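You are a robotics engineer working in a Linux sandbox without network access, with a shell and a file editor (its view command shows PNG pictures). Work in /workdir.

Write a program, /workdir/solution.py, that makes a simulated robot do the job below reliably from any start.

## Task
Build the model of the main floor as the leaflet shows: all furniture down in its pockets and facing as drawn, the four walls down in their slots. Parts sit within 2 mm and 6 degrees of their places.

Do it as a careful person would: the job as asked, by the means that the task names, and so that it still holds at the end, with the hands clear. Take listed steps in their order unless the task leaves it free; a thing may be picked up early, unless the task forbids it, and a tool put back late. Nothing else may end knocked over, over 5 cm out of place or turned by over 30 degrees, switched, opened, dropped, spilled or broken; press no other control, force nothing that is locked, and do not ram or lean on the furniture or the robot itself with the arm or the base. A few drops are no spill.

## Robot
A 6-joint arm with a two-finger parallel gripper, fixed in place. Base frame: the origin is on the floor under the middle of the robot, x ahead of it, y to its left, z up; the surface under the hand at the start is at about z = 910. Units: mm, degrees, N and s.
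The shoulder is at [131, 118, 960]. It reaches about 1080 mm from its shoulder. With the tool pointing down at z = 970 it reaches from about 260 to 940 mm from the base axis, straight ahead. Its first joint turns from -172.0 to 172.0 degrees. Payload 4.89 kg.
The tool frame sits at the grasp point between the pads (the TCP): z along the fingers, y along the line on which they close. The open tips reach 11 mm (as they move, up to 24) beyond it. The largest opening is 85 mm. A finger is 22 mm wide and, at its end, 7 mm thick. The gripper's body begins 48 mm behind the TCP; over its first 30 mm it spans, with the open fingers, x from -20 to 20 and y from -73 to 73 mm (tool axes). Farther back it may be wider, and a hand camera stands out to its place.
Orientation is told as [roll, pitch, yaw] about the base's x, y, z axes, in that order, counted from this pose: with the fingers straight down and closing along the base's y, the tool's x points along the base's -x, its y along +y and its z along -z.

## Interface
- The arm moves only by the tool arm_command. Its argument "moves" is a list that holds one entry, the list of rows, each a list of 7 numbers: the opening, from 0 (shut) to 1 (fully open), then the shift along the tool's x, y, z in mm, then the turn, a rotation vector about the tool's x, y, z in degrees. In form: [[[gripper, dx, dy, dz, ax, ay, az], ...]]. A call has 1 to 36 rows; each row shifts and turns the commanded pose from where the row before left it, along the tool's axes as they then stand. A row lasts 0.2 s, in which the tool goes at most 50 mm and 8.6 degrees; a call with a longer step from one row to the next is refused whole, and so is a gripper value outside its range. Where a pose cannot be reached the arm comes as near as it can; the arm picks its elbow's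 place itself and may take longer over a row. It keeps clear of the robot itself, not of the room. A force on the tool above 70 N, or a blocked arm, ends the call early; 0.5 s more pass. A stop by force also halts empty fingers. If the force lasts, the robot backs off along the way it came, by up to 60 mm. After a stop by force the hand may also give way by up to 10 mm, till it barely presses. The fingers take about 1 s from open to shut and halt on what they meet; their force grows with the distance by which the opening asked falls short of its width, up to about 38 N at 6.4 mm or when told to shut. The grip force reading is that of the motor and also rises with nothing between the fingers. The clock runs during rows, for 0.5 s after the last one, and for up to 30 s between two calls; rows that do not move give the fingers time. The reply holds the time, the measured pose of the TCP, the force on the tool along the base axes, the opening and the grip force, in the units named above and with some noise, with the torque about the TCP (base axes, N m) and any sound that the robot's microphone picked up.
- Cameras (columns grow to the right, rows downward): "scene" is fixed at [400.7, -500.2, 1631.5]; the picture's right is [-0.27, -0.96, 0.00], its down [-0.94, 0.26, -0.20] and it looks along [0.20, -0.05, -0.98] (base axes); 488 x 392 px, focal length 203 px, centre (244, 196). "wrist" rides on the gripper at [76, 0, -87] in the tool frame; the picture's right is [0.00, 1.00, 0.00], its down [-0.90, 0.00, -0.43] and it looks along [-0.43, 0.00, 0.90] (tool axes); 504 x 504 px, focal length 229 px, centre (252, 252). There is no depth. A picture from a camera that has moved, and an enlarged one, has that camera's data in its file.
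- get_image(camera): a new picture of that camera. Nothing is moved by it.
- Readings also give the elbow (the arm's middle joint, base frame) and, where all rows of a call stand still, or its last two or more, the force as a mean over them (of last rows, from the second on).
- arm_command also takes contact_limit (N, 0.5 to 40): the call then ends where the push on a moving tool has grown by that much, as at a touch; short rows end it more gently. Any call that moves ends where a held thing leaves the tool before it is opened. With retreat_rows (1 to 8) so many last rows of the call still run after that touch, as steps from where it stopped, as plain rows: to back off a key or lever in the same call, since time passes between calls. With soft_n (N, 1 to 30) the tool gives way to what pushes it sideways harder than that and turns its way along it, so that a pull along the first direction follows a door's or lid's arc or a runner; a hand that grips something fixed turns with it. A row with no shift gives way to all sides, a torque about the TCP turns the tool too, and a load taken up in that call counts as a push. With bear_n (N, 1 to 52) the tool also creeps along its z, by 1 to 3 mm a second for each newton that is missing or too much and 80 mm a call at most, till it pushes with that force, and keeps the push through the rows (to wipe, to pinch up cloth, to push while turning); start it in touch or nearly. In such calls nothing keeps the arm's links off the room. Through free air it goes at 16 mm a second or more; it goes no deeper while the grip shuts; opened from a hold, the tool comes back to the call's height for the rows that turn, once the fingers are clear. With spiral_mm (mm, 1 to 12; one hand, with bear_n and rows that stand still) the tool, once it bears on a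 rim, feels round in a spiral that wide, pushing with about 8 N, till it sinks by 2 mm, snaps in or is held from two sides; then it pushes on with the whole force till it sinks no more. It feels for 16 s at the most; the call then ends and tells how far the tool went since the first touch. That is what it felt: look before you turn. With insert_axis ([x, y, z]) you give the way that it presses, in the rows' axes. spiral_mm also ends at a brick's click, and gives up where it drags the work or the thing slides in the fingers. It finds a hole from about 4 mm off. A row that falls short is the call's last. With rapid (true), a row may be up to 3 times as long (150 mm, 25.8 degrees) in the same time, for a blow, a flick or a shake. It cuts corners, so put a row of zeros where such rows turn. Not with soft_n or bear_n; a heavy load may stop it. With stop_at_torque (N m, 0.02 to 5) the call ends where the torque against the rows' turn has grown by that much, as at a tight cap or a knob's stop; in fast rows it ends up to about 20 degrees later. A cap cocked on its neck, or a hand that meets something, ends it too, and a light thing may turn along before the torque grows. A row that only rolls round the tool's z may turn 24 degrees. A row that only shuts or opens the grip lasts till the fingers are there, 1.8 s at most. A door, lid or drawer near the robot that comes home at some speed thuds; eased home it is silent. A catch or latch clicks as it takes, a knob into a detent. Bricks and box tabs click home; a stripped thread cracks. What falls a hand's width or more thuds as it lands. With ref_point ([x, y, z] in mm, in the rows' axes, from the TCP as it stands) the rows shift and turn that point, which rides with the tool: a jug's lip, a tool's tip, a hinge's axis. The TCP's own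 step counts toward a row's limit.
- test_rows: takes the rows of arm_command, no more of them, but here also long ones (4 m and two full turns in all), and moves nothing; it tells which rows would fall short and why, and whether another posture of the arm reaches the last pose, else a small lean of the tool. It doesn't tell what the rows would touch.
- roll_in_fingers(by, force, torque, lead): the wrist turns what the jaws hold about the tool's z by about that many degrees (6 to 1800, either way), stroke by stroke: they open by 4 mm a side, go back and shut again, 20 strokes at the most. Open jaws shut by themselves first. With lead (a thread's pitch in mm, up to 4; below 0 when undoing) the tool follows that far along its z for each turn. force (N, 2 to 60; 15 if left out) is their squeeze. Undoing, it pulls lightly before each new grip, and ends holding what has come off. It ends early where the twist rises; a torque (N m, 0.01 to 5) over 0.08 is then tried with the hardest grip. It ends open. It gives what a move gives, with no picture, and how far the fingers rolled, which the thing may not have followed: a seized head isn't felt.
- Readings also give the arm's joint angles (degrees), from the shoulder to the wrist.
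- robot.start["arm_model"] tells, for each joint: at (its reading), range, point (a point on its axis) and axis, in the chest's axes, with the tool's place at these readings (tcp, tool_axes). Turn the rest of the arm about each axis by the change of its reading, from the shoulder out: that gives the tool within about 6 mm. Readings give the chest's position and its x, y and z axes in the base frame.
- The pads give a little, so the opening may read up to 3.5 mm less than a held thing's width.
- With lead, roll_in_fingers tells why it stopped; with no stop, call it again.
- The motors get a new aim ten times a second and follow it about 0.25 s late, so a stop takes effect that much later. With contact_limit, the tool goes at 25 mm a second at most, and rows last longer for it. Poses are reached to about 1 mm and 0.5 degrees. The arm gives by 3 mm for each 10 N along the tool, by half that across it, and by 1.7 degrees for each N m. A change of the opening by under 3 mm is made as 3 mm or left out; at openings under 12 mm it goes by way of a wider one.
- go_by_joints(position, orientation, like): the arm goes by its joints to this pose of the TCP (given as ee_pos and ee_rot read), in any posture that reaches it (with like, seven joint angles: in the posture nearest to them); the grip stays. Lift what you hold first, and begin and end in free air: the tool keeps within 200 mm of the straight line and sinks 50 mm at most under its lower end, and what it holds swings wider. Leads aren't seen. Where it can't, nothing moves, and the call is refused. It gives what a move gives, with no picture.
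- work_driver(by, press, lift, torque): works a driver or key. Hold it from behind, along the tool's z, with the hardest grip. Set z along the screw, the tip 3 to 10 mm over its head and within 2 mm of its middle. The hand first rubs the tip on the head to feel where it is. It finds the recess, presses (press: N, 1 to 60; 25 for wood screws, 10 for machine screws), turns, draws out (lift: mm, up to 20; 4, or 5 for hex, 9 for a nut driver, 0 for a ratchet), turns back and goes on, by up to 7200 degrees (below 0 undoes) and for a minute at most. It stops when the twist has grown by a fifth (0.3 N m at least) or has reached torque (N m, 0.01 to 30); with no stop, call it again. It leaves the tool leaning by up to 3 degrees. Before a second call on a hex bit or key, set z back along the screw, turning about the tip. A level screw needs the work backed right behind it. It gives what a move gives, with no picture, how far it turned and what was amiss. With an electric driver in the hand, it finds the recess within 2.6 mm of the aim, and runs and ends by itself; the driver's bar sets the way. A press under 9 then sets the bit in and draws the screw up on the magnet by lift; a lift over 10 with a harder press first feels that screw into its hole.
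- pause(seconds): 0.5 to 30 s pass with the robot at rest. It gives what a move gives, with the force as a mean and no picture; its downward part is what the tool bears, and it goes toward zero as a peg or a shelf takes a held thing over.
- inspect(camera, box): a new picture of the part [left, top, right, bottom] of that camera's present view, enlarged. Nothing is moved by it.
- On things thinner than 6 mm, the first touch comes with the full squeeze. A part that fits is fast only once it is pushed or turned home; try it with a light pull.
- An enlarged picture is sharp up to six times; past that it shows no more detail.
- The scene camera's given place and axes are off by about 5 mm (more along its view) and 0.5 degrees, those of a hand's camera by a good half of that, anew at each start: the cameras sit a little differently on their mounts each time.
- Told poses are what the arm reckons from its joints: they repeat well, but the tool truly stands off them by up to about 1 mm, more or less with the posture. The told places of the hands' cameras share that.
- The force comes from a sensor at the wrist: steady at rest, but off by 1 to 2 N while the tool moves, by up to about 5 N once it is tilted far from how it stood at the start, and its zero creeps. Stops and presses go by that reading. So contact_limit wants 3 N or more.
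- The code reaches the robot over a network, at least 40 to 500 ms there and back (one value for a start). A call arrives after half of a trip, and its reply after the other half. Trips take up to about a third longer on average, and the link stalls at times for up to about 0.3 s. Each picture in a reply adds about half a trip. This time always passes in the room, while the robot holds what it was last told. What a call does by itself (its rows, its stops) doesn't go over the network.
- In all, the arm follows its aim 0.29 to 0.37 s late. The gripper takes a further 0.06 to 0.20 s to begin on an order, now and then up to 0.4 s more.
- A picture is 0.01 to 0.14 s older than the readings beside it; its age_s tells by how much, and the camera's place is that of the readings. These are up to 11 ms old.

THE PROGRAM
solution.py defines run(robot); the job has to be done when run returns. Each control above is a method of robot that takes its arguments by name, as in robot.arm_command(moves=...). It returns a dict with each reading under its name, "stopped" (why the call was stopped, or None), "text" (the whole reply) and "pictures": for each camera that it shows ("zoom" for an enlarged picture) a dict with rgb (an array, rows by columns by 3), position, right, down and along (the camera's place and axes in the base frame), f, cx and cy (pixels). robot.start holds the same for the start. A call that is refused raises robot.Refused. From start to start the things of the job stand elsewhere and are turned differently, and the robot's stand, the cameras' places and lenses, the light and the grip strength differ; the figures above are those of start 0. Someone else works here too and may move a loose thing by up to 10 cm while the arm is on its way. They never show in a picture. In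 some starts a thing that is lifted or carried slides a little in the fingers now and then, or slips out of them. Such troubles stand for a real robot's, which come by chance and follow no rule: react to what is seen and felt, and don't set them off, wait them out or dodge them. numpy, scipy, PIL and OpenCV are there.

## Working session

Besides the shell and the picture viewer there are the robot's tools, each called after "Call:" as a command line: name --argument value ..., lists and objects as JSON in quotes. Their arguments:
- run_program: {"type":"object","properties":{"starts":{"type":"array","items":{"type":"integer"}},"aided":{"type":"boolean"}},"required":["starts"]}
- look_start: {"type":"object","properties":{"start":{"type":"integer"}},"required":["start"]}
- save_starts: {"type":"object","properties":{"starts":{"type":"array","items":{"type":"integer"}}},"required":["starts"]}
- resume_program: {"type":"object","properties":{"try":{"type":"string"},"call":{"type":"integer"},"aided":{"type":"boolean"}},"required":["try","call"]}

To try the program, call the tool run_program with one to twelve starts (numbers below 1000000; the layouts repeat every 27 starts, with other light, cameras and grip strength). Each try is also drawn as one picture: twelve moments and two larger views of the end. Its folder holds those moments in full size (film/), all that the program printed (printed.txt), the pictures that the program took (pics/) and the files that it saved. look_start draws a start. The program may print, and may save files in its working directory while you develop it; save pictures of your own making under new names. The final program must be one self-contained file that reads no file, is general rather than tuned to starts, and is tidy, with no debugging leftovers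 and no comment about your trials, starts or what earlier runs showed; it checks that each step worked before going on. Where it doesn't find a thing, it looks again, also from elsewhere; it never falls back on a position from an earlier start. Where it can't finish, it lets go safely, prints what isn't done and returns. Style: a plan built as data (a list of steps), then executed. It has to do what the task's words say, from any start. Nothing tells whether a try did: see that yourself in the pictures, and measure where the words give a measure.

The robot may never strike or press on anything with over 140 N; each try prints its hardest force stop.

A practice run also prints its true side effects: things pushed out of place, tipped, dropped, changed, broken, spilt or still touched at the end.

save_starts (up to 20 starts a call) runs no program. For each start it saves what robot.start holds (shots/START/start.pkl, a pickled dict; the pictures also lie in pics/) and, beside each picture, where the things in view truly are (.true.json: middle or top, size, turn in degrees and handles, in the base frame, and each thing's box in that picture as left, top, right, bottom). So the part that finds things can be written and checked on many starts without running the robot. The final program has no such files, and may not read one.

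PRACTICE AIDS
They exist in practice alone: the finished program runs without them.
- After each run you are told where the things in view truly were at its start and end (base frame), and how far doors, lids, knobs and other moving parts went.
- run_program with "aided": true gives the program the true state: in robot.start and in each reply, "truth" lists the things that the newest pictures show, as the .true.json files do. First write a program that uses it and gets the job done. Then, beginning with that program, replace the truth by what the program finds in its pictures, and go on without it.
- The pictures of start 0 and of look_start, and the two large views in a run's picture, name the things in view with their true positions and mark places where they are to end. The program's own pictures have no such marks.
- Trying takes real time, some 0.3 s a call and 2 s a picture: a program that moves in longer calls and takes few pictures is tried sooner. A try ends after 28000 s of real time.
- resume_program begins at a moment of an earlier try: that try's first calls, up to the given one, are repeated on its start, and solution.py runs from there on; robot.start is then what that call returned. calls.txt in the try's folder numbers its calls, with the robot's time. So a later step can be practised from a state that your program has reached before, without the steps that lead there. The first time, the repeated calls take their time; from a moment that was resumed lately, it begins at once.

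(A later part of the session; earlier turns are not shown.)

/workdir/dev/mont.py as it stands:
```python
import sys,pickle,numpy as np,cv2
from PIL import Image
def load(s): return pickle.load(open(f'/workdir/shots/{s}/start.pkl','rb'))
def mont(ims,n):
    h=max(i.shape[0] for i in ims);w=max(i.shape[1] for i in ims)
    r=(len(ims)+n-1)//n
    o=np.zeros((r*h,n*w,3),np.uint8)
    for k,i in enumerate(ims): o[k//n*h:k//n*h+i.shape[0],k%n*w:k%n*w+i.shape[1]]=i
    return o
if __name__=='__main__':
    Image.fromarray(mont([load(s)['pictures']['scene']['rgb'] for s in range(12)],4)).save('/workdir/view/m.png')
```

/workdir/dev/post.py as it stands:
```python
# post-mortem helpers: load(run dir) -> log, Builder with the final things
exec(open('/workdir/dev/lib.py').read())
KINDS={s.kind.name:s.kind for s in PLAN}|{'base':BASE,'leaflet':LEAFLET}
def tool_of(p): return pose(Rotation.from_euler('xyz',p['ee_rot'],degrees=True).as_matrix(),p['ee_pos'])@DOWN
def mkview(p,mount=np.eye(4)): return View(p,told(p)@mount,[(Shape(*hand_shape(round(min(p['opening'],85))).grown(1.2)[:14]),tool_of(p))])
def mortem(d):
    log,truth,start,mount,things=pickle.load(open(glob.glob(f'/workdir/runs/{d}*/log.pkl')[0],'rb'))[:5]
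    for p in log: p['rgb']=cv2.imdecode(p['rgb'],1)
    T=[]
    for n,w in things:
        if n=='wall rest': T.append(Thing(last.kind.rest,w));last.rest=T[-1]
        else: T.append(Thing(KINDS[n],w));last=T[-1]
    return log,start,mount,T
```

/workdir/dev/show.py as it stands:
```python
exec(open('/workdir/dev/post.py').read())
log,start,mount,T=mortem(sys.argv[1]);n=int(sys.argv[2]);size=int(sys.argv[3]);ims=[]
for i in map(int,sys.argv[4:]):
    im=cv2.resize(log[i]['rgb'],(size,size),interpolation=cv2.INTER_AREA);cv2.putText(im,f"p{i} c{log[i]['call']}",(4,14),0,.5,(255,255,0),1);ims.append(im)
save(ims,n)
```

```bash
cd /workdir && cat src/40_match.py src/45_calib.py src/50_search.py
```

```text
# ------------------------------------------------- matching models to pictures

TO_HUE = np.array([[1 / 3, 1, 0], [1 / 3, -1, 1], [1 / 3, 0, -1]], np.float32)
TABLE_SPREAD = np.array([0.25, 0.035, 0.035])
HALTON = (np.arange(1, 2001)[:, None] * np.sqrt([2, 3, 5, 7, 11, 13])) % 1 * 2 - 1


class View:
    """A picture, the pose of its camera, and the shapes of the hand that stand in it."""

    def __init__(self, picture, camera, hand=()):
        self.camera, self.hand = camera, list(hand)
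        self.f, self.middle = picture["f"], np.array([picture["cx"], picture["cy"]])
        self.rgb = picture["rgb"]
        self.size = np.array(self.rgb.shape[1::-1])
        smooth = cv2.GaussianBlur(self.rgb.astype(np.float32), (0, 0), 0.7)
        self.tone = np.log(smooth + 12)
        self.slopes = [cv2.Sobel(smooth, -1, *d, scale=1 / 8) for d in ((1, 0), (0, 1))]
        relative = np.hypot(*self.slopes) / (smooth + 12)
        self.grain = max(2.5 * np.percentile(norm(relative, axis=2), 35), 0.012)

    @property
    def eye(self):
        return self.camera[:3, 3]

    def pixels(self):
        return lattice(np.arange(self.size[1]), np.arange(self.size[0]))[:, ::-1] + 0.5

    def enlarge(self, image):
        return cv2.resize(image.astype(np.float32), tuple(self.size), interpolation=cv2.INTER_LINEAR)

    def coarse(self):
        """On a coarse grid: the tone, where the hand is not, and where the rays meet the table's level."""
        size = self.size // 8
        pixels = (lattice(np.arange(size[1]), np.arange(size[0]))[:, ::-1] + 0.5) * self.size / size
        rays = self.rays(pixels)
        spots = self.eye + rays * ((TABLE_HEIGHT - self.eye[2]) / np.minimum(rays[:, 2], -1e-3))[:, None]
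        free = ndimage.minimum_filter((self.cast(self.hand, pixels)[1] < 0).reshape(size[::-1]), 3)
        return cv2.resize(self.tone, tuple(size), interpolation=cv2.INTER_AREA), free, spots.reshape(*size[::-1], 3)

    def hue(self):
        """Lightness, redness and yellowness of each pixel, against the bare table around it."""
        tone, free, spots = self.coarse
        tone = tone @ TO_HUE
        out = norm(spots[..., :2] - SHOULDER[:2], axis=2)
        plain = np.exp(-(np.hypot(*np.gradient(tone[..., 0])) / 0.04) ** 2)
        likely = (free * plain * np.where((out > 320) & (out < 1050), 1, 0.02) + 1e-6)[..., None]
        some = tone.reshape(-1, 3)[::7]
        votes = np.exp(-(((some[:, None] - some) / TABLE_SPREAD) ** 2).sum(2)) @ likely.ravel()[::7]
        table = some[np.argmax(votes * np.exp(some[:, 0] - 4 * some[:, 2]))]
        for width in (14, 7):
            weight = likely * np.exp(-(((tone - table) / TABLE_SPREAD) ** 2).sum(2, keepdims=True))
            total, share = (ndimage.gaussian_filter(a, (width, width, 0)) for a in (weight * tone, weight))
            table = (total + 0.02 * table) / (share + 0.02)
        return self.tone @ TO_HUE - self.enlarge(table)

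    def project(self, points):
        local = (points - self.eye) @ self.camera[:3, :3]
        depth = np.maximum(local[..., 2], 1.0)
        return self.middle + self.f * local[..., :2] / depth[..., None], depth

    def rays(self, pixels):
        return np.c_[(pixels - self.middle) / self.f, np.ones(len(pixels))] @ self.camera[:3, :3].T

    def holds(self, pixels, margin=2):
        return ((pixels > margin) & (pixels < self.size - margin)).all(-1)

    def read(self, image, pixels):
        """Values of an image at these places, which may lie between its pixels."""
        flat = (pixels - 0.5).astype(np.float32).reshape(-1, pixels.shape[-2], 2)
        values = cv2.remap(image, flat, None, cv2.INTER_LINEAR, borderMode=cv2.BORDER_REPLICATE)
        return values.reshape(pixels.shape[:-1] + image.shape[2:])

    def cast(self, bodies, pixels):
        """For each pixel: depth, number of the body (-1: none), its face and its colour."""
        rays = self.rays(pixels)
        depth, body = np.full(len(rays), np.inf), np.full(len(rays), -1)
        face, colour = np.zeros(len(rays), int), np.ones((len(rays), 3))
        ways = unit(rays)
        for i, (shape, where) in enumerate(bodies):
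            centre = apply(where, shape.centre) - self.eye
            near = np.flatnonzero(centre @ centre - (ways @ centre) ** 2 < shape.radius ** 2)
            if len(near):
                rotation = where[:3, :3]
                d, f = shape.cast((self.eye - where[:3, 3]) @ rotation, rays[near] @ rotation)
                first = d < depth[near]
                at = near[first]
                depth[at], body[at], face[at] = d[first], i, f[first]
                colour[at] = shape.colours[(abs(rotation[2, f[first] % 3]) > 0.7).astype(int), f[first] // 3]
        return depth, body, face, colour


class Outline:
    """The points at which a shape's edges should show in a view, and what the picture has there."""

    def __init__(self, view, shape, where, others=(), step=1.5):
        self.view = view
        points, ways, pieces = shape.edges(step, apply(inv(where), view.eye))
        points, ways = apply(where, points), ways @ where[:3, :3].T
        pixels, depth = view.project(points)
        along = view.project(points + 0.1 * ways)[0] - pixels
        length = 10 * norm(along, axis=1) * depth / view.f      # falls to 0 for an edge seen end-on
        keep = view.holds(pixels, 3) & (length > 0.02)
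        points, ways, pieces, pixels, depth, along, length = (
            a[keep] for a in (points, ways, pieces, pixels, depth, along, length))
        across = unit(along) @ [[0, 1], [-1, 0]]
        bodies = [(shape, where), *others, *view.hand]
        probes = pixels + np.array([-0.1, 0.1, -2.0, 2.0])[:, None, None] * across
        hit, body, face, colour = (a.reshape(4, len(points), *a.shape[1:])
                                   for a in view.cast(bodies, probes.reshape(-1, 2)))
        hit = np.minimum(hit, 1e4)
        label = body * 3 + face % 3 + 1000 * colour.sum(2)
        shows = (hit[:2].min(0) > depth - 0.5) & (abs(hit[:2] - depth).min(0) < 2.5)
        jump = abs(hit[0] - hit[1]) > 2.5
        is_edge = jump | (label[0] != label[1])
        free = (body[:2] == 0).any(0) & (body < len(bodies) - len(view.hand)).all(0)
        keep = shows & is_edge & free
        outward = np.where(hit[0] < hit[1], 1.0, -1.0)
        plane = unit(np.cross(ways, points - view.eye))
        plane *= np.sign((plane @ view.camera[:3, :2] * across).sum(1))[:, None]
        rounding = shape.bevel[pieces] * (abs(plane @ where[:3, :3]).sum(1) - 1) * jump
        self.points = (points - plane * (outward * rounding)[:, None])[keep]
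        self.pixels, self.depth = view.project(self.points)
        self.across, self.ways = across[keep], ways[keep]
        self.pieces = pieces[keep]
        step_in_tone = np.log(colour[1] / colour[0]).mean(1)[keep]
        self.sign = np.sign(step_in_tone) * (abs(step_in_tone) > 0.5)
        lone = (label[0] == label[2]) & (label[1] == label[3])
        sharp = jump | (shape.bevel[pieces] == 0)
        self.weight = (np.where(lone, 1.0, 0.15) * np.where(sharp, 1.0, 0.2) * np.minimum(length / 0.25, 1))[keep]

    def jacobian(self, frame):
        """Pixels by which each point moves across its edge for mm and degrees in a frame."""
        view = self.view
        slant = (self.across * (self.pixels - view.middle)).sum(1) / view.f
        push = np.c_[self.across, -slant] @ view.camera[:3, :3].T @ frame[:3, :3]
        push *= (view.f / self.depth)[:, None]
        return np.c_[push, np.radians(np.cross(apply(inv(frame), self.points), push))]

    def profiles(self, offsets):
        """Slope of the picture across the edge at these offsets, and how clear it is (0 to 1)."""
        view, n = self.view, self.across[:, None]
        at = self.pixels[:, None] + offsets[:, None] * n
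        gx, gy = (view.read(s, at) for s in view.slopes)
        normal, sideways = gx * n[..., :1] + gy * n[..., 1:], gy * n[..., :1] - gx * n[..., 1:]
        slope = np.sqrt(np.maximum((normal ** 2).sum(2) - 3 * (sideways ** 2).sum(2), 0))
        strongest = ndimage.maximum_filter1d(slope, 1 + 2 * int(2.6 / (offsets[1] - offsets[0])))
        slope *= (normal.sum(2) * self.sign[:, None] >= 0) & view.holds(at, 1)
        contrast = (slope / np.exp(view.read(view.tone, at).mean(2))) ** 2
        no_halo = np.clip(2.5 * slope / (strongest + 1e-6) - 0.4, 0, 1)
        return slope, no_halo * contrast / (contrast + view.grain ** 2)

    def peaks(self, reach):
        """Offset of the nearest clear edge in the picture, and how clear it is."""
        offsets = np.arange(-reach - 2.5, reach + 2.6, 0.5)
        slope, clear, offsets = (a[..., 4:-4] for a in (*self.profiles(offsets), offsets))
        left, top, right = slope[:, :-2], slope[:, 1:-1], slope[:, 2:]
        worth = ((top >= left) & (top > right)) * clear[:, 1:-1]
        best = (worth * top ** 0.3 / (1 + (offsets[1:-1] / reach) ** 2)).argmax(1)
        left, top, right, worth = (a[np.arange(len(best)), best] for a in (left, top, right, worth))
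        fine = 0.25 * (right - left) / np.maximum(2 * top - left - right, 1e-6)
        return offsets[best + 1] + np.clip(fine, -0.25, 0.25), worth


@dataclass
class Match:
    """A pose found in pictures: the share of its edges that show, and its information matrix."""
    pose: np.ndarray
    support: float = 0.0
    count: float = 0.0
    information: np.ndarray = field(default_factory=lambda: np.zeros((6, 6)))

    def evidence(self, chance=0.35):
        """Edges that show count for the pose, and edges that should show but do not count against it."""
        return self.count * (self.support - chance)


def align(views, shape, where, spread, others=(), frame=None, step=1.5, rounds=4, search=True):
    """Fits a pose to the views. It may stray by about spread (mm, degrees) along a frame's axes."""
    frame = pose(position=apply(where, shape.centre)) if frame is None else frame
    spread = np.asarray(spread, float)
    change = np.zeros(6)

    def moved():
        return frame @ to_pose(change * spread) @ inv(frame) @ where

    def outlines():
        found = [Outline(v, shape, moved(), others, step) for v in views]
        found = [o for o in found if len(o.points)]
        return found, [o.jacobian(frame) * spread for o in found]

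    for width in ((1.5, 0.4) if search else ()):
        found, jacobians = outlines()
        change += best_change(found, jacobians, width) if found else 0
    match = Match(where)
    for i in range(rounds):
        found, jacobians = outlines()
        if not found:
            return match
        offset, clear = np.hstack([o.peaks(3.0 if i < rounds / 2 else 2.0) for o in found])
        weight, jacobian = np.hstack([o.weight for o in found]), np.vstack(jacobians)
        more = np.zeros(6)
        for tolerance in (1.5, 1.0, 0.7, 0.6):
            misfit = offset - jacobian @ more
            trust = weight * clear / (1 + (misfit / tolerance) ** 2) ** 2
            information = jacobian.T @ (jacobian * trust[:, None])
            more = np.linalg.solve(information + np.eye(6), jacobian.T @ (trust * offset) - change)
        change += more
        support = weight @ (clear * np.exp(-(misfit / 1.3) ** 2)) / weight.sum()
        scale = np.maximum(spread, 1e-9)
        match = Match(moved(), support, weight.sum(), information / np.outer(scale, scale))
        if i and abs(jacobian @ more).max() < 0.3:
            break
    return match


def best_change(outlines, jacobians, width):
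    """Among changes of up to width spreads, the one that lays most edges on edges of the picture."""
    tables = []
    for outline, jacobian in zip(outlines, jacobians):
        reach = int(min(1.3 * width * norm(jacobian, axis=1).max(), 60)) + 3
        clear = outline.profiles(np.arange(-reach, reach + 1.0))[1]
        clear -= 0.6 * ndimage.uniform_filter1d(clear, 11, axis=1)
        tables.append((clear * outline.weight[:, None], reach, jacobian.astype(np.float32)))
    best = np.zeros(6)
    for zoom, count in ((1.0, 1200), (0.3, 300), (0.1, 200)):
        tries = np.vstack([best, best + zoom * width * HALTON[:count]]).astype(np.float32)
        total = 0
        for clear, reach, jacobian in tables:
            soft = ndimage.gaussian_filter1d(clear, max(0.7, 0.08 * zoom * reach), axis=1)
            at = np.clip(jacobian @ tries.T + (reach + 0.5), 0, 2 * reach).astype(int)
            total = total + np.take_along_axis(soft, at, 1).sum(0)
        best = tries[np.argmax(total)].astype(float)
    return best



def calibrate(views, where):
    """From views of the base: the camera's true pose on the hand, the base's pose and how well it fits."""
    told, values = [view.camera for view in views], np.zeros(10)

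    def base(x):
        return where @ flat_pose(*x[6:])

    def misfits(x):
        rows = [x[:3] / 3, x[3:6] / 0.3, x[8:9] / 3]
        for camera, seen, whiten in sightings:
            rows.append(whiten @ to_vector(inv(camera @ to_pose(x[:6]) @ seen) @ base(x) @ shift(z=BASE_TOP)))
        return np.hstack(rows)

    for spread in ((4, 4, 5, 0, 0, 0.7), (1, 1, 1, 0.1, 0.1, 0.2)):
        sightings, supports = [], []
        for view, camera in zip(views, told):
            view.camera = camera @ to_pose(values[:6])
            match = Match(base(values))
            for search, loose in ((True, spread), (False, (2, 2, 3, 0.5, 0.5, 0.3))):
                match = align([view], BASE.shape, match.pose, loose, frame=match.pose @ shift(z=BASE_TOP),
                              step=2.5, search=search)
            doubt = inv(match.information + 1e-3 * np.eye(6)) + np.diag([0.25] * 3 + [0.04] * 3) ** 2
            seen = inv(view.camera) @ match.pose @ shift(z=BASE_TOP)
            sightings.append((camera, seen, inv(np.linalg.cholesky(doubt))))
            supports.append(match.support)
        values = least_squares(misfits, values, loss="cauchy", f_scale=2).x
    for view, camera in zip(views, told):
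        view.camera = camera @ to_pose(values[:6])
    return to_pose(values[:6]), base(values), np.median(supports)


# ------------------------------------------------------ searching the table

def likeness(hue, colour, loose=1.0):
    """How well hues agree with a colour, from 0 to 1."""
    wanted = np.log(colour).astype(np.float32) @ TO_HUE
    spread = np.array([0.17 * loose, 0.03, 0.035], np.float32) + 0.17 * abs(wanted)
    return 1 / (1 + 0.5 * (((hue - wanted) / spread) ** 2).sum(-1)) ** 2


@functools.cache
def stances(kind):
    """The ways in which a kind can rest on a level top, upright first."""
    if kind.rest:
        return [kind.stance]
    hull, balls = ConvexHull(kind.shape.edges(2.0)[0]), balls_of(kind.shape)
    weight = np.average(balls[:, :3], axis=0, weights=balls[:, 3] ** 3)
    found = [kind.stance]
    for corners, (*normal, offset) in zip(hull.points[hull.simplices], hull.equations):
        shares = np.linalg.lstsq(np.c_[(corners[1:] - corners[0]).T, normal], weight - corners[0], rcond=None)[0][:2]
        known = max((stance @ turn(Z, angle))[2, :3] @ np.negative(normal) for stance in found for angle in kind.same)
        if shares.min() >= 0 and shares.sum() <= 1 and known < 0.93:
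            lying = pose(Rotation.align_vectors([-Z], [normal])[0].as_matrix())
            found.append(shift(*apply(lying, weight) * (-1, -1, 0) - offset * Z) @ lying)
    return found


@functools.cache
def pattern(kind, way_up):
    """What shows of a kind from above: (x, y, z, direction) on its flat edges, and (x, y, z, colour) on its tops."""
    stance = stances(kind)[way_up]
    bodies = [(kind.shape, stance)] + ([(kind.rest.shape, pose())] if kind.rest else [])
    middle, radius = apply(stance, kind.shape.centre), kind.shape.radius + 15
    blank = dict(rgb=np.zeros((120, 120, 3), np.uint8), f=60 * 2000 / radius, cx=60, cy=60)
    edges = []
    for azimuth in (45, 135, 225, 315, None):
        lean = pose() if azimuth is None else turn(heading(azimuth), 18)
        view = View(blank, shift(*middle) @ lean @ shift(z=2000) @ DOWN)
        for body in bodies:
            found = Outline(view, *body, [other for other in bodies if other is not body], radius / 25)
            edges += [(*p, bearing(w)) for p, w in zip(found.points, found.ways) if abs(w[2]) < 0.6]
    depth, body, _, colour = view.cast(bodies, view.pixels)
    inner = ndimage.binary_erosion((body >= 0).reshape(120, 120), iterations=2).ravel()
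    tops = np.c_[view.eye + view.rays(view.pixels[inner]) * depth[inner, None], colour[inner]]
    return [rows[(len(rows) * (HALTON[:count, 0] + 1) / 2).astype(int)]
            for rows, count in ((np.array(edges), 60), (tops, 30))]


class Chart:
    """Views laid onto level planes over a part of the table: what lies in a plane agrees between them."""

    def __init__(self, views, frame, half, cell):
        self.corner, self.cell = frame @ shift(-half[0], -half[1]), cell
        self.size = tuple(int(2 * h / cell) + 1 for h in half)
        self.sheets, self.layers = [(view, self.features(view)) for view in views], {}

    def features(self, view):
        """For each pixel, times its weight: hue, clearness of an edge by its doubled direction, and one."""
        gx, gy = (slope / np.exp(view.tone) for slope in view.slopes)
        gx, gy = (g - cv2.GaussianBlur(g, (0, 0), 4) for g in (gx, gy))
        xx, xy, yy = (gx * gx).sum(2), (gx * gy).sum(2), (gy * gy).sum(2)
        strength, angle = xx + yy, np.arctan2(2 * xy, xx - yy).ravel() / 2
        strength *= np.clip(2 * strength / (ndimage.maximum_filter(strength, 5) + 1e-9), 0, 1) ** 2
        clear = cv2.dilate(strength / (strength + view.grain ** 2), np.ones((2, 2))).ravel()
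        across = np.c_[np.cos(angle), np.sin(angle)]
        slant = (across * (view.pixels - view.middle)).sum(1) / view.f
        normal = np.c_[across, -slant] @ view.camera[:3, :3].T @ self.corner[:3, :2]
        doubled = 2 * np.arctan2(normal[:, 0], -normal[:, 1])
        steep = np.maximum(-unit(view.rays(view.pixels))[:, 2], 0)
        scale = (view.eye[2] - self.corner[2, 3]) / view.f
        weight = view.enlarge(view.coarse[1]).ravel() * steep ** 3 / max(scale / self.cell, 0.4)
        sheet = np.c_[view.hue.reshape(-1, 3), clear * np.cos(doubled), clear * np.sin(doubled), np.ones(len(clear))]
        sheet = (sheet * weight[:, None]).astype(np.float32).reshape(*view.rgb.shape[:2], 6)
        blur = 0.5 * self.cell / scale
        gain = np.array([1, 1, 1, max(blur, 1), max(blur, 1), 1], np.float32)
        return cv2.GaussianBlur(sheet, (0, 0), blur) * gain

    def layer(self, height):
        """The mean of the views' features in the plane so far above the table."""
        height = 2 * self.cell * round(height / 2 / self.cell)
        if height not in self.layers:
            total = np.zeros((*self.size[::-1], 6), np.float32)
            for view, sheet in self.sheets:
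                plane = (inv(view.camera) @ self.corner @ shift(z=height))[:3, [0, 1, 3]] * (self.cell, self.cell, 1)
                to_pixels = np.c_[np.eye(3)[:, :2] * view.f, np.r_[view.middle - 0.5, 1]] @ plane
                ahead = np.add.outer(np.arange(self.size[1]) * plane[2, 1], np.arange(self.size[0]) * plane[2, 0])
                flat = cv2.warpPerspective(sheet, to_pixels, self.size, flags=cv2.INTER_LINEAR | cv2.WARP_INVERSE_MAP)
                total += flat * (ahead + plane[2, 2] > 0)[..., None]
            self.layers[height] = np.ascontiguousarray((total / (total[..., 5:] + 0.05)).transpose(2, 0, 1))
        return self.layers[height]

    def spots(self):
        return apply(self.corner, lattice(*(np.arange(n) * self.cell for n in self.size[::-1]), [0])[:, [1, 0, 2]])

    def proposals(self, kind, way_up=0):
        """The poses at which a kind shows in one of its stances, the best first."""
        edges, tops = pattern(kind, way_up)
        radius = norm(edges[:, :2], axis=1).max()
        pad = int(max(radius, norm(tops[:, :2], axis=1).max()) / self.cell) + 2
        padded = functools.cache(lambda height, channel: np.pad(self.layer(height)[channel], pad))
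        agreeing = functools.cache(lambda height, *colour: np.pad(
            likeness(self.layer(height)[:3].transpose(1, 2, 0), colour) * self.layer(height)[5], pad))
        period = 360 if way_up else 360 / len(kind.same)
        best, best_yaw = np.zeros((2, *self.size[::-1]), np.float32)

        def add(total, image, factor, x, y):
            i, j = np.round(apply(turn(Z, yaw), (x, y, 0))[:2] / self.cell).astype(int) + pad
            cv2.scaleAdd(image[j:j + self.size[1], i:i + self.size[0]], factor, total, dst=total)

        for yaw in spaced(0, period, min(12, np.degrees(1.8 * self.cell / radius))):
            edge, colour = np.zeros((2, *best.shape), np.float32)
            for x, y, z, way in edges:
                for channel, factor in enumerate(heading(2 * (way + yaw))[:2], 3):
                    add(edge, padded(round(z), channel), factor / len(edges), x, y)
            for x, y, z, *tint in tops:
                add(colour, agreeing(round(z), *tint), 1 / len(tops), x, y)
            score = np.maximum(edge, 0) * (colour + 0.15)
            best_yaw[score > best] = yaw
            best = np.maximum(best, score)
        peaks = np.flatnonzero((best == ndimage.maximum_filter(best, 7)) & (best > 0.01))
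        peaks = peaks[np.argsort(-best.ravel()[peaks])][:300]
        return [shift(*self.spots[i]) @ turn(Z, bearing(self.corner[:, 0]) + best_yaw.ravel()[i])
                @ stances(kind)[way_up] for i in peaks]


def clashes(shape, where, bodies, depth=3.0):
    """Whether a shape would reach so deep into one of the bodies."""
    return room_for(carried(where[None], balls_of(shape)), bodies, 1.0)[0] < -depth


def best_views(views, shape, where, others, count):
    """The views that show most of a shape, and most finely."""
    points = apply(where, shape.edges(shape.radius / 3)[0])

    def worth(view):
        pixels, depth = view.project(points)
        shown = view.holds(pixels).mean()
        return shown and shown * (1 - hidden(points, view.eye, [*others, *view.hand])) * view.f / depth.mean()

    worths = np.array([worth(view) for view in views])
    return [views[i] for i in np.argsort(-worths)[:count] if worths[i] > 0.25 * worths.max()]


def hidden(points, eye, bodies):
    """The share of these points that the bodies hide from the eye."""
    covered = np.zeros(len(points), bool)
    for shape, where in bodies:
        covered |= shape.cast(apply(inv(where), eye), (points - eye) @ where[:3, :3])[0] < 0.99
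    return covered.mean()


def colour_fit(views, shape, where, others):
    """How well a shape's colours agree with the views, from 0 to 1; each colour counts by the root of its area."""
    agreements, tints = [np.zeros(0)], [np.zeros(0)]
    for view in views:
        corners = view.project(apply(where, shape.corners))[0]
        lo, hi = np.clip([corners.min(0), corners.max(0)], 1, view.size - 1)
        pixels = lo + (hi - lo) * (HALTON[:900, :2] + 1) / 2
        _, body, face, colour = view.cast([(shape, where), *others, *view.hand], pixels)
        own = body == 0
        if own.any():
            upward = abs(where[2, face[own] % 3]) > 0.7
            seen = view.read(view.hue, pixels[own])
            agreements.append(np.where(upward, likeness(seen, colour[own]), likeness(seen, colour[own], 1.7)))
            tints.append(colour[own].sum(1))
    _, group, sizes = np.unique(np.hstack(tints), return_inverse=True, return_counts=True)
    weight = 1 / np.sqrt(sizes[group] + 10)
    return weight @ np.hstack(agreements) / (weight.sum() + 1e-9)


def likelihood(views, shape, match, others):
    """How well a match is borne out by edges and colours; true ones come to about 0.6."""
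    return match.support * min(match.count / 70, 1) * (0.35 + colour_fit(views, shape, match.pose, others)) ** 0.5


def spot_leaflet(view, ahead, level):
    """How well, at best, the leaflet's drawings correlate with a view, and in which pose."""
    x, z = lattice(spaced(-210, 210, 5), spaced(0, 297, 5)).T
    dark = np.max([((x0 < x) & (x < x1) & (z0 < z) & (z < z1)) * d for x0, x1, z0, z1, d in LEAFLET_DRAWINGS], axis=0)
    x, z, dark = (a.reshape(21, 4, 15, 4).mean((1, 3)).ravel() for a in (x, z, dark))
    points = apply(LEAFLET.stance, np.c_[x, 0 * x, z])
    image, free = cv2.GaussianBlur(-view.tone.mean(2), (0, 0), view.f / 130), view.enlarge(view.coarse[1])

    def agreement(around, out, facing):
        feet = np.array([about_axis(angle, out, level) for angle in around])
        pixels = view.project(apply(turn(Z, facing - 90), points) + feet[:, None])[0]
        shown = view.holds(pixels) * view.read(free, pixels) + 1e-6
        a, b = (v - np.average(v, 1, shown)[:, None] for v in (view.read(image, pixels), dark + 0 * shown))
        scores = (shown * a * b).sum(1) / np.sqrt((shown * (a * a + 0.01)).sum(1) * (shown * b * b).sum(1) + 1)
        return max(zip(scores * np.sqrt(shown.mean(1)), around, itertools.repeat(out), itertools.repeat(facing)))

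    best = max(agreement(ahead + np.arange(-60, 60, 1.2), out, ahead + facing)
               for out in range(550, 1300, 22) for facing in range(-45, 46, 15))
    for zoom in (1, 0.4):
        _, around, out, facing = best
        best = max(agreement(around + zoom * np.linspace(-2, 2, 9), out + zoom * more, facing + zoom * turned)
                   for more in range(-24, 25, 8) for turned in range(-12, 13, 3))
    score, around, out, facing = best
    return score, flat_pose(*about_axis(around, out, level), facing - 90) @ LEAFLET.stance


def spot_edge(view, ahead):
    """Direction and distance of the table's near edge, seen from the arm's first axis, and how clear it is."""
    _, free, spots = view.coarse
    table = cv2.resize(likeness(view.hue, (1, 1, 1)), free.shape[::-1], interpolation=cv2.INTER_AREA)
    near = free & (norm(spots[..., :2] - view.eye[:2], axis=2) < 450)
    table, spots, best = table[near], spots[near] - SHOULDER, []
    distances = np.arange(150, 420, 3)
    for towards in ahead + np.arange(-35, 36):
        beyond = spots @ heading(towards) - distances[:, None]
        inside, outside = (((side * beyond > 0) & (side * beyond < 40)) for side in (1, -1))
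        step = inside @ table / (inside.sum(1) + 10) - (outside @ table + 10) / (outside.sum(1) + 10)
        best.append((step.max(), towards, distances[step.argmax()]))
    clear, towards, distance = max(best)
    return towards, distance, clear
```

```bash
cd /workdir && export OMP_NUM_THREADS=1 && python3 dev/show.py 020_start0 4 380 99 100 101 102 103 104 105 106 && cat dev/lib.py
```

```text
import glob,pickle,sys,time,json
from PIL import Image
sys.path.insert(0,'/workdir/dev')
from mont import mont
import numpy as np
np.set_printoptions(suppress=True,linewidth=170,precision=2)
_src=''.join(open(f).read() for f in sorted(glob.glob('/workdir/src/*.py')))
open('/tmp/_sol.py','w').write(_src)
exec(compile(_src,'/tmp/_sol.py','exec'))
def told(p):
    R=np.c_[p['right'],p['down'],p['along']];u,_,vt=np.linalg.svd(R);return pose(u@vt,p['position'])
def save(ims,n=4,name='m'): Image.fromarray(mont(ims,n)).save(f'/workdir/view/{name}.png')
def overlay(view,shape,where,others=(),k=1,step=1.,im=None,gain=1.):
    if im is None: im=cv2.resize((view.rgb*gain).clip(0,255).astype(np.uint8),None,fx=k,fy=k,interpolation=cv2.INTER_CUBIC)
    o=Outline(view,shape,where,others,step)
    if not len(o.points): return im
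    off,cl=o.peaks(2.)
    for p,d,c in zip(o.pixels,off,cl):
        cv2.circle(im,tuple(((p*k-.5)*16).astype(int)),12,(0,255,0) if c>.4 and abs(d)<1 else (255,0,0),-1,cv2.LINE_AA,4)
    return im
```

View /workdir/view/m.png

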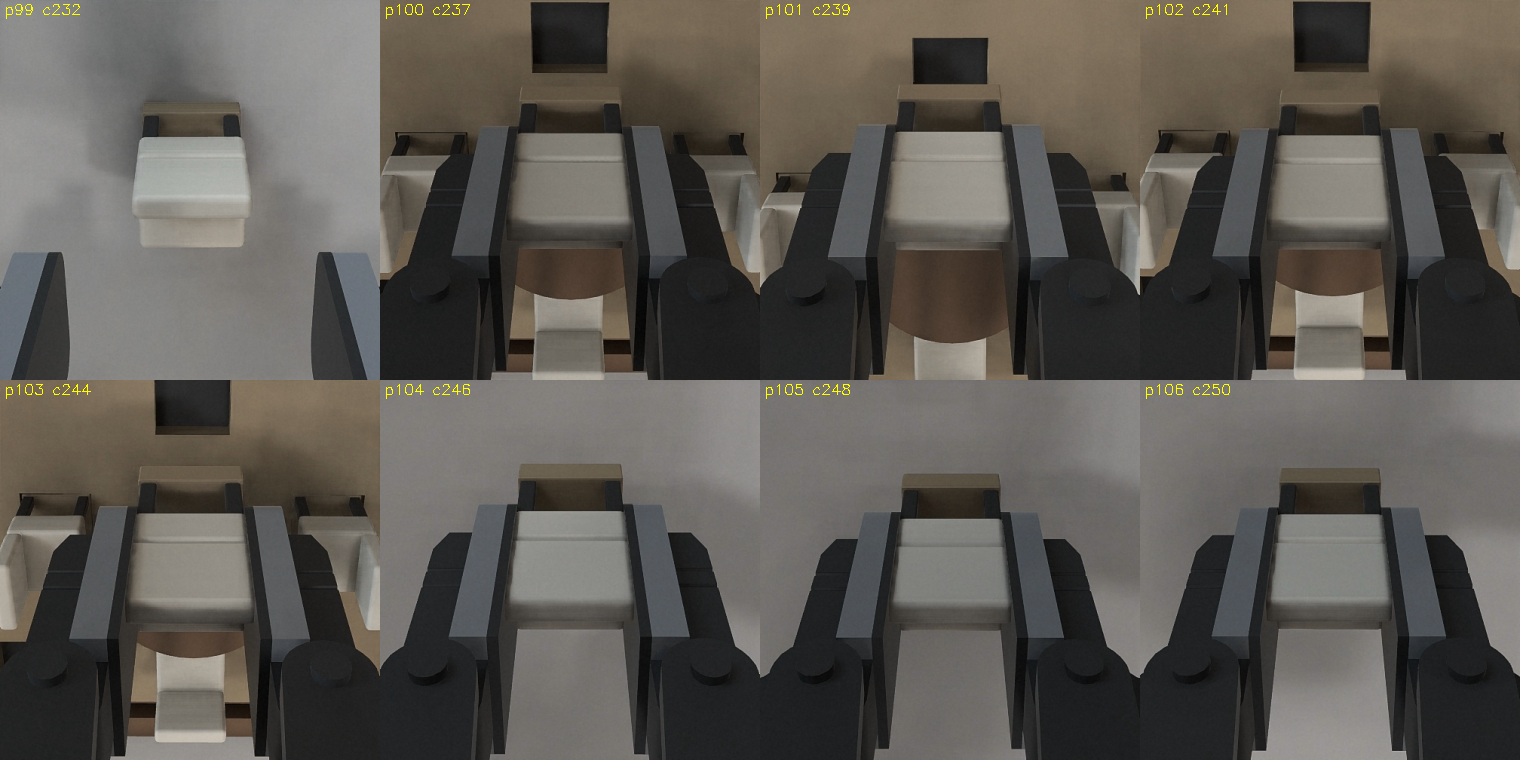

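```bash
cd /workdir && cat runs/020_start4/full.txt | cut -c1-130 | grep -v "examine 1 0.[6-9].*off" | grep -v BLOCKED
```

```text
[51 p25 150s] search missing []
[0 p0 150s] survey edge [-45.42 203.  ] level 910.8 n=22 missing []
[51 p25 171s] examine 1 0.74/509 fridge [ 240. -479.  948.] yaw 66 up 1.00
[55 p27 172s] plan lean 0 w34 tw0 cost 0.0+0.8+0.5 
[73 p34 226s] examine 1 0.71/743 range [663.  33. 937.] yaw 179 up 1.00
[77 p36 228s] plan lean 20 w24 tw0 cost 0.4+0.5+0.6 
[89 p41 310s] feel_in timeout
[95 p43 335s] examine 1 0.73/671 sink counter [935. 198. 937.] yaw -70 up 1.00
[99 p45 336s] plan lean 40 w24 tw0 cost 1.8+1.3+0.5 
[116 p52 397s] examine 1 0.71/602 island [ 947. -176.  932.] yaw 140 up 1.00
[120 p54 397s] plan lean 10 w36 tw0 cost 3.8+1.3+0.8 
[140 p61 478s] examine 1 0.70/307 dining table [ 565. -184.  929.] yaw 48 up 1.00
[144 p63 478s] plan lean 0 w48 tw0 cost 0.0+0.5+0.5 
dining table: it is not where it was
[156 p69 507s] search missing []
[146 p64 507s] examine 0 0.04/373 dining table [ 570. -191.  924.] yaw 55 up 0.98
[156 p69 516s] examine 1 0.65/330 dining table [ 616. -142.  929.] yaw 46 up 1.00
[160 p71 517s] plan lean 0 w48 tw0 cost 0.0+0.5+0.5 
[172 p76 558s] feel_in stopped in row 3: it sank and bears agai
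   [176 p76] in hand -0.1 -0.2 -0.3 -0.2 -6.1 -0.1
[178 p78 607s] feel_in timeout
[184 p80 638s] feel_in timeout
dining table: it did not go in
[205 p86 693s] examine 1 0.76/336 dining table [ 475. -147.  928.] yaw 49 up 1.00
[207 p87 694s] plan lean 1 w48 tw0 cost 0.0+0.5+0.5 
[219 p92 740s] feel_in timeout
[225 p94 758s] examine 1 0.68/444 chair [ 645. -641.  931.] yaw -154 up 1.00
[229 p96 758s] plan lean 0 w20 tw0 cost 0.0+0.5+1.0 
   [235] STOP stopped in row 7: the held thing left the tool; the commanded pose is now the measured one [ 0.7 -0.2 -0.4]
chair: it slipped out of the fingers
[243 p100 826s] search missing ['chair']
[249 p103 897s] search missing []
[249 p103 916s] examine 1 0.72/437 chair [ 381. -472.  933.] yaw -166 up 1.00
[253 p105 917s] plan lean 0 w20 tw0 cost 0.0+0.5+1.0 
[270 p112 984s] examine 1 0.71/507 chair [925.  38. 931.] yaw 72 up 1.00
[274 p114 984s] plan lean 0 w20 tw0 cost 0.0+0.5+0.9 
   [281 p115] in hand -0.3 0.1 1.7 -0.0 -7.3 -0.1
   [283 p116] in hand 1.7 0.2 -2.4 -0.1 6.6 0.1
[290 p121 1053s] feel_in stopped in row 3: it sank and bears agai
[306 p128 1088s] search missing ['chair']
[312 p131 1144s] search missing []
[296 p123 1144s] examine 0 0.26/548 chair [ 938. -621.  928.] yaw -112 up 0.99
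[312 p131 1165s] examine 1 0.70/611 chair [ 948. -627.  921.] yaw 147 up 0.00
[316 p133 1177s] examine 1 0.73/463 chair [867. 170. 932.] yaw 142 up 1.00
[320 p135 1178s] plan lean 0 w20 tw0 cost 0.0+0.6+0.8 
[337 p142 1245s] examine 1 0.78/336 lamp table [ 190. -418.  934.] yaw -21 up 1.00
[341 p144 1246s] plan lean 0 w18 tw0 cost 0.0+0.5+0.7 
[358 p151 1296s] examine 1 0.75/567 sofa [ 410. -644.  929.] yaw -90 up 1.00
[362 p153 1299s] plan lean 0 w36 tw0 cost 0.0+0.6+1.1 
[383 p162 1370s] plan lean 1 w36 tw0 cost 0.4+0.7+1.1 
   [391 p163] in hand 0.1 0.1 3.2 0.0 -0.9 -0.0
[401 p169 1438s] examine 1 0.88/313 mirror wall [ 757. -463.  977.] yaw -161 up 1.00
[405 p171 1438s] plan lean 10 w6 tw0 cost 1.7+0.6+0.7 
   [411] STOP stopped in row 8: the held thing left the tool; the commanded pose is now the measured one [0.3 0.7 0.5]
mirror wall: it slipped out of the fingers
[419 p175 1491s] search missing ['mirror wall']
[425 p178 1554s] search missing ['mirror wall']
[459 p195 1742s] search missing ['mirror wall']
[502 p216 1957s] search missing ['mirror wall']
[562 p246 2201s] search missing ['mirror wall']
[562 p246 2225s] examine 1 0.85/321 cupboard wall [ 860. -265.  977.] yaw -134 up 1.00
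[566 p248 2226s] plan lean 10 w6 tw0 cost 0.1+0.7+0.7 
cupboard wall: the base was not where it had been
[601 p263 2375s] examine 1 0.83/371 cupboard wall [ 860. -264.  977.] yaw -135 up 1.00
[603 p264 2376s] plan lean 10 w6 tw0 cost 0.1+0.7+0.7 
cupboard wall: the base was not where it had been
[642 p283 2581s] examine 1 0.80/349 cupboard wall [ 860. -265.  977.] yaw -134 up 1.00
[644 p284 2581s] plan lean 10 w6 tw0 cost 0.1+0.7+0.7 
[679 p299 2773s] examine 1 0.93/255 wide window wall [818. -44. 978.] yaw 127 up 1.00
[684 p301 2774s] plan lean 0 w6 tw0 cost 0.0+0.6+0.6 
[708 p312 2886s] examine 1 0.81/293 three window wall [ 498. -493.  978.] yaw 127 up 1.00
[712 p314 2886s] plan lean 0 w6 tw0 cost 0.0+0.5+0.5 
[736 p325 3019s] review False ['chair', 'mirror wall']
[742 p328 3038s] review False ['chair', 'mirror wall']
[748 p331 3057s] review False ['chair', 'mirror wall']
Not done: the chair of step 3 is not in its place.
Not done: the mirror wall of step 5 is not in its place.
```

```bash
cd /workdir && cat runs/020_start11/full.txt | cut -c1-130 | grep -v "examine 1 0.[6-9].*up 1.00" ; echo; cat runs/020_start15/full.txt | cut -c1-130 | grep -v "examine 1 0.[6-9].*up 1.00" | grep -v "examine 1 0.[6-9].*off" | awk 'NR<48 || NR>66'
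```

```text
[55 p25 166s] search missing ['wide window wall']
[91 p42 248s] search missing ['wide window wall']
[125 p59 326s] search missing []
[0 p0 326s] survey edge [-45.49 206.  ] level 911.2 n=22 missing []
[129 p61 342s] plan lean 0 w34 tw0 cost 0.0+0.8+0.5 
[146 p67 399s] examine 1 0.57/623 fridge off 0.2 -0.9 0.5 0.0 -0.1 0.3
[152 p70 408s] plan lean 0 w24 tw0 cost 0.0+0.7+0.7 
   [163 p73] in hand 0.1 -0.3 4.7 -0.2 -1.7 0.1
[168 p76 480s] examine 1 0.63/712 range off -0.1 0.0 0.1 0.1 -0.2 0.1
[174 p79 488s] plan lean 0 w24 tw0 cost 0.0+0.8+0.5 
[186 p84 531s] feel_in stopped in row 3: it sank and bears agai
[190 p85 537s] examine 1 0.83/547 sink counter off 0.5 -0.2 0.4 0.2 0.0 -0.2
[196 p88 547s] plan lean 0 w72 tw0 cost 0.0+1.0+0.7 
[212 p94 601s] examine 1 0.73/589 island off -0.1 0.1 0.0 0.2 0.2 -0.1
[218 p97 612s] plan lean 1 w48 tw0 cost 0.0+0.5+0.5 
[230 p102 658s] feel_in stopped in row 3: it sank and bears agai
[234 p103 667s] examine 1 0.80/280 dining table off -0.4 -0.1 -0.0 -0.4 0.3 -0.2
[240 p106 681s] plan lean 10 w20 tw15 cost 0.5+3.7+0.5 STAGE
[254 p110 714s] plan lean 1 w20 tw0 cost 0.0+0.7+1.1 
[266 p115 781s] feel_in timeout
[270 p116 793s] examine 1 0.71/299 chair off -2.8 -0.4 -0.1 -0.1 0.1 -0.7
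[277 p119 802s] plan lean 0 w20 tw0 cost 0.0+0.5+1.3 
[292 p125 865s] examine 1 0.75/306 chair off -0.2 -0.1 0.2 1.0 -0.5 -0.3
[299 p128 875s] plan lean 0 w20 tw0 cost 0.0+0.7+0.9 
[315 p134 929s] examine 1 0.75/345 chair off 0.3 -0.2 -0.2 -0.2 0.1 0.0
[321 p137 940s] plan lean 0 w20 tw0 cost 0.0+0.5+0.7 
[333 p142 994s] feel_in stopped in row 3: it sank and bears agai
[337 p143 1003s] examine 1 0.56/386 chair [ 311. -504.  946.] yaw -133 up 1.00
[339 p144 1004s] plan lean 0 w20 tw0 cost 0.0+1.4+0.7 
chair: it is not where it was
[342 p145 1025s] examine 1 0.74/330 chair off -0.1 -0.4 0.0 0.0 -0.0 0.5
[351 p149 1032s] plan lean 10 w18 tw0 cost 0.1+1.2+1.2 
[366 p155 1086s] examine 1 0.68/282 lamp table off -0.1 0.2 -0.3 -0.2 -0.0 -0.4
[372 p158 1102s] plan lean 30 w34 tw0 cost 1.8+3.5+2.5 STAGE
[387 p162 1153s] plan lean 0 w36 tw0 cost 0.0+0.8+1.0 
[399 p167 1197s] feel_in stopped in row 3: it sank and bears agai
[403 p168 1206s] examine 1 0.77/352 sofa off -0.2 0.2 -0.3 -0.2 -0.0 0.2
[409 p171 1215s] plan lean 10 w36 tw0 cost 0.5+0.7+2.4 
[422 p176 1336s] feel_in timeout
[426 p177 1345s] examine 1 0.68/683 coffee table off -0.3 0.0 -0.1 0.3 -0.2 -1.1
[432 p180 1353s] plan lean 10 w6 tw0 cost 1.3+0.7+0.6 
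[455 p190 1462s] examine 1 0.83/210 mirror wall off -0.4 0.5 0.2 -2.3 0.0 0.0
[461 p193 1475s] plan lean 0 w6 tw0 cost 0.0+0.7+0.7 
[483 p203 1610s] examine 1 0.93/190 cupboard wall off -0.5 -0.5 -0.1 -0.1 0.0 -0.0
[489 p206 1619s] plan lean 0 w6 tw0 cost 0.0+0.5+0.5 
[511 p216 1748s] examine 1 0.81/301 wide window wall off -0.0 0.3 0.1 4.1 0.0 -0.0
[517 p219 1757s] plan lean 0 w6 tw0 cost 0.0+0.6+0.6 
[539 p229 1881s] examine 1 0.71/267 three window wall off 0.2 0.3 -0.2 0.0 0.2 -0.0
[541 p230 1899s] review False ['cupboard wall', 'wide window wall']
[547 p233 1914s] examine 1 0.68/149 cupboard wall off 3.8 4.8 -1.3 -1.7 0.3 -0.1
[551 p235 1914s] plan lean 1 w6 tw0 cost 0.0+0.7+0.7 
   [560 p238] in hand 2.1 -0.4 -2.2 0.1 -0.3 -0.0
[573 p245 2049s] examine 1 0.92/167 cupboard wall off -0.2 0.2 -0.8 -0.2 -0.0 0.0
[575 p246 2061s] examine 1 0.85/351 wide window wall off -0.2 -2.7 -0.1 4.3 0.2 -0.1
[579 p248 2076s] review False ['mirror wall', 'wide window wall']
[585 p251 2101s] examine 1 0.88/233 mirror wall off -0.1 -0.2 -1.1 -2.7 0.0 -0.0
[591 p253 2113s] examine 1 0.90/371 wide window wall off -0.4 -0.2 -0.1 4.2 0.3 0.0
[595 p255 2133s] review False ['mirror wall', 'wide window wall']
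Not done: the mirror wall of step 5 is not in its place.
Not done: the wide window wall of step 5 is not in its place.

[53 p25 153s] search missing []
[0 p0 153s] survey edge [  0.15 236.  ] level 911.5 n=22 missing []
[57 p27 173s] plan lean 0 w34 tw0 cost 0.0+0.9+0.5 
   [64 p28] in hand -1.0 0.5 11.0 -0.1 1.4 -0.4
   [66 p29] in hand -0.1 0.3 11.9 -0.1 -0.6 -0.6
[82 p38 235s] plan lean 0 w24 tw0 cost 0.0+0.6+0.7 
   [88] STOP stopped in row 5: the held thing left the tool; the commanded pose is now the measured one [-0.8 -0.3  0.1]
range: it slipped out of the fingers
[96 p42 289s] search missing []
[100 p44 320s] plan lean 0 w24 tw0 cost 0.0+2.8+0.7 
[121 p53 365s] plan lean 0 w24 tw0 cost 0.0+0.8+0.5 
   [127] STOP stopped in row 6: the held thing left the tool; the commanded pose is now the measured one [ 0.3  0.5 -0.2]
sink counter: it slipped out of the fingers
[135 p57 419s] search missing []
[139 p59 438s] plan lean 1 w24 tw0 cost 0.0+0.8+0.5 
[161 p68 500s] plan lean 0 w72 tw0 cost 0.0+0.7+0.7 
   [168 p69] in hand 0.6 0.3 2.8 0.0 0.1 -0.1
[182 p77 549s] plan lean 0 w48 tw0 cost 0.0+0.5+0.5 
[204 p86 600s] plan lean 10 w20 tw0 cost 0.1+0.8+1.3 
[226 p95 653s] plan lean 0 w20 tw0 cost 0.0+0.6+0.8 
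   [233 p96] in hand -0.9 -0.2 2.0 0.0 -10.1 0.0
   [235 p97] in hand 1.3 -0.0 -2.8 -0.0 9.3 0.2
[251 p106 728s] plan lean 10 w20 tw0 cost 0.1+0.5+1.1 
[272 p115 784s] plan lean 0 w20 tw0 cost 0.0+0.9+0.7 
   [279] STOP stopped in row 7: the held thing left the tool; the commanded pose is now the measured one [-0.3  0.   0.3]
chair: it slipped out of the fingers
[288 p119 842s] search missing ['chair']
[294 p122 909s] search missing []
[308 p127 967s] search missing ['chair']
[315 p130 1024s] search missing []
[294 p122 1024s] examine 0 0.32/360 chair [901. 657. 927.] yaw 80 up 0.98
[315 p130 1044s] examine 1 0.74/680 chair [908. 670. 922.] yaw -10 up -0.00
   BLOCKED chair chair [908. 670. 922.] yaw -10 up -0.00
[323 p134 1057s] plan lean 0 w18 tw0 cost 0.0+0.6+0.8 
   BLOCKED chair chair [908. 670. 922.] yaw -10 up -0.00
[345 p143 1121s] plan lean 40 w34 tw-15 cost 8.4+6.3+0.5 STAGE
sofa: the fingers did not close on it
[364 p149 1168s] search missing []
[352 p144 1168s] examine 0 0.48/497 sofa [1079. -222.  923.] yaw 113 up 0.99
   BLOCKED sofa sofa [1077. -223.  931.] yaw 113 up 1.00
[373 p153 1191s] plan lean 0 w22 tw0 cost 0.0+0.5+1.3 
   [383 p156] in hand -0.3 0.3 3.3 -0.1 0.4 -0.0
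   BLOCKED chair chair [908. 670. 922.] yaw -10 up -0.00
   BLOCKED sofa sofa [1077. -223.  931.] yaw 113 up 1.00
[394 p162 1248s] plan lean 10 w6 tw0 cost 1.3+0.7+0.7 
[418 p173 1349s] plan lean 11 w6 tw0 cost 1.3+0.8+0.7 
[443 p184 1464s] plan lean 10 w6 tw0 cost 1.3+0.8+0.7 
sofa: the fingers met something
[527 p213 1771s] plan lean 40 w34 tw0 cost 8.4+3.6+0.5 STAGE
   [531] STOP stopped in row 8: the arm was blocked (forearm on something outside); the commanded pose is now the measured one [-1
sofa: the fingers met something
[541 p218 1817s] plan lean 0 w6 tw0 cost 0.0+0.7+0.7 
   BLOCKED chair chair [908. 670. 922.] yaw -10 up -0.00
[569 p231 1956s] plan lean 0 w6 tw0 cost 0.0+0.5+0.5 
   BLOCKED chair chair [908. 670. 922.] yaw -10 up -0.00
[603 p247 2079s] search missing ['wide window wall']
[609 p250 2141s] search missing ['wide window wall']
[593 p242 2141s] examine 0 0.31/282 three window wall [ 715. -297.  985.] yaw -179 up 1.00
[643 p267 2299s] search missing ['wide window wall']
[686 p288 2491s] search missing []
[686 p288 2515s] examine 1 0.83/312 three window wall [ 734. -303.  978.] yaw 179 up 0.99
[690 p290 2529s] review False ['chair', 'sofa', 'three window wall']
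   BLOCKED chair chair [908. 670. 922.] yaw -10 up -0.00
[696 p293 2544s] review False ['chair', 'sofa', 'three window wall']
   BLOCKED chair chair [908. 670. 922.] yaw -10 up -0.00
[702 p296 2559s] review False ['chair', 'sofa', 'three window wall']
Not done: the chair of step 3 is not in its place.
Not done: the sofa of step 4 is not in its place.
Not done: the three window wall of step 5 is not in its place.
```

```bash
cd /workdir && ls runs/020_start4 runs/020_start4/film | head -30; sed -n '230,238p;408,413p' runs/020_start4/calls.txt | cut -c1-330; echo; sed -n '84,92p' runs/020_start4/calls.txt | cut -c1-400
```

```text
runs/020_start4:
calls.txt
film
film.png
full.txt
log.pkl
pics
printed.txt
solution.py

runs/020_start4/film:
00_0s.png
01_66s.png
02_116s.png
03_223s.png
04_373s.png
05_524s.png
06_835s.png
07_1102s.png
08_1369s.png
09_1687s.png
10_2004s.png
11_2435s.png
230 729.2 s arm_command
231 729.6 s inspect
232 733.2 s arm_command
233 734.9 s arm_command
234 737.2 s arm_command
235 741.9 s arm_command
236 743.2 s arm_command
237 745.0 s arm_command
238 747.4 s arm_command
408 1316.5 s inspect
409 1320.1 s arm_command
410 1322.0 s arm_command
411 1324.5 s arm_command
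412 1325.8 s arm_command
413 1327.8 s arm_command

84 261.0 s inspect
85 261.9 s inspect
86 268.1 s arm_command
87 268.5 s inspect
88 275.6 s inspect
89 279.8 s arm_command
90 298.1 s arm_command
91 300.6 s arm_command
92 303.4 s arm_command
```

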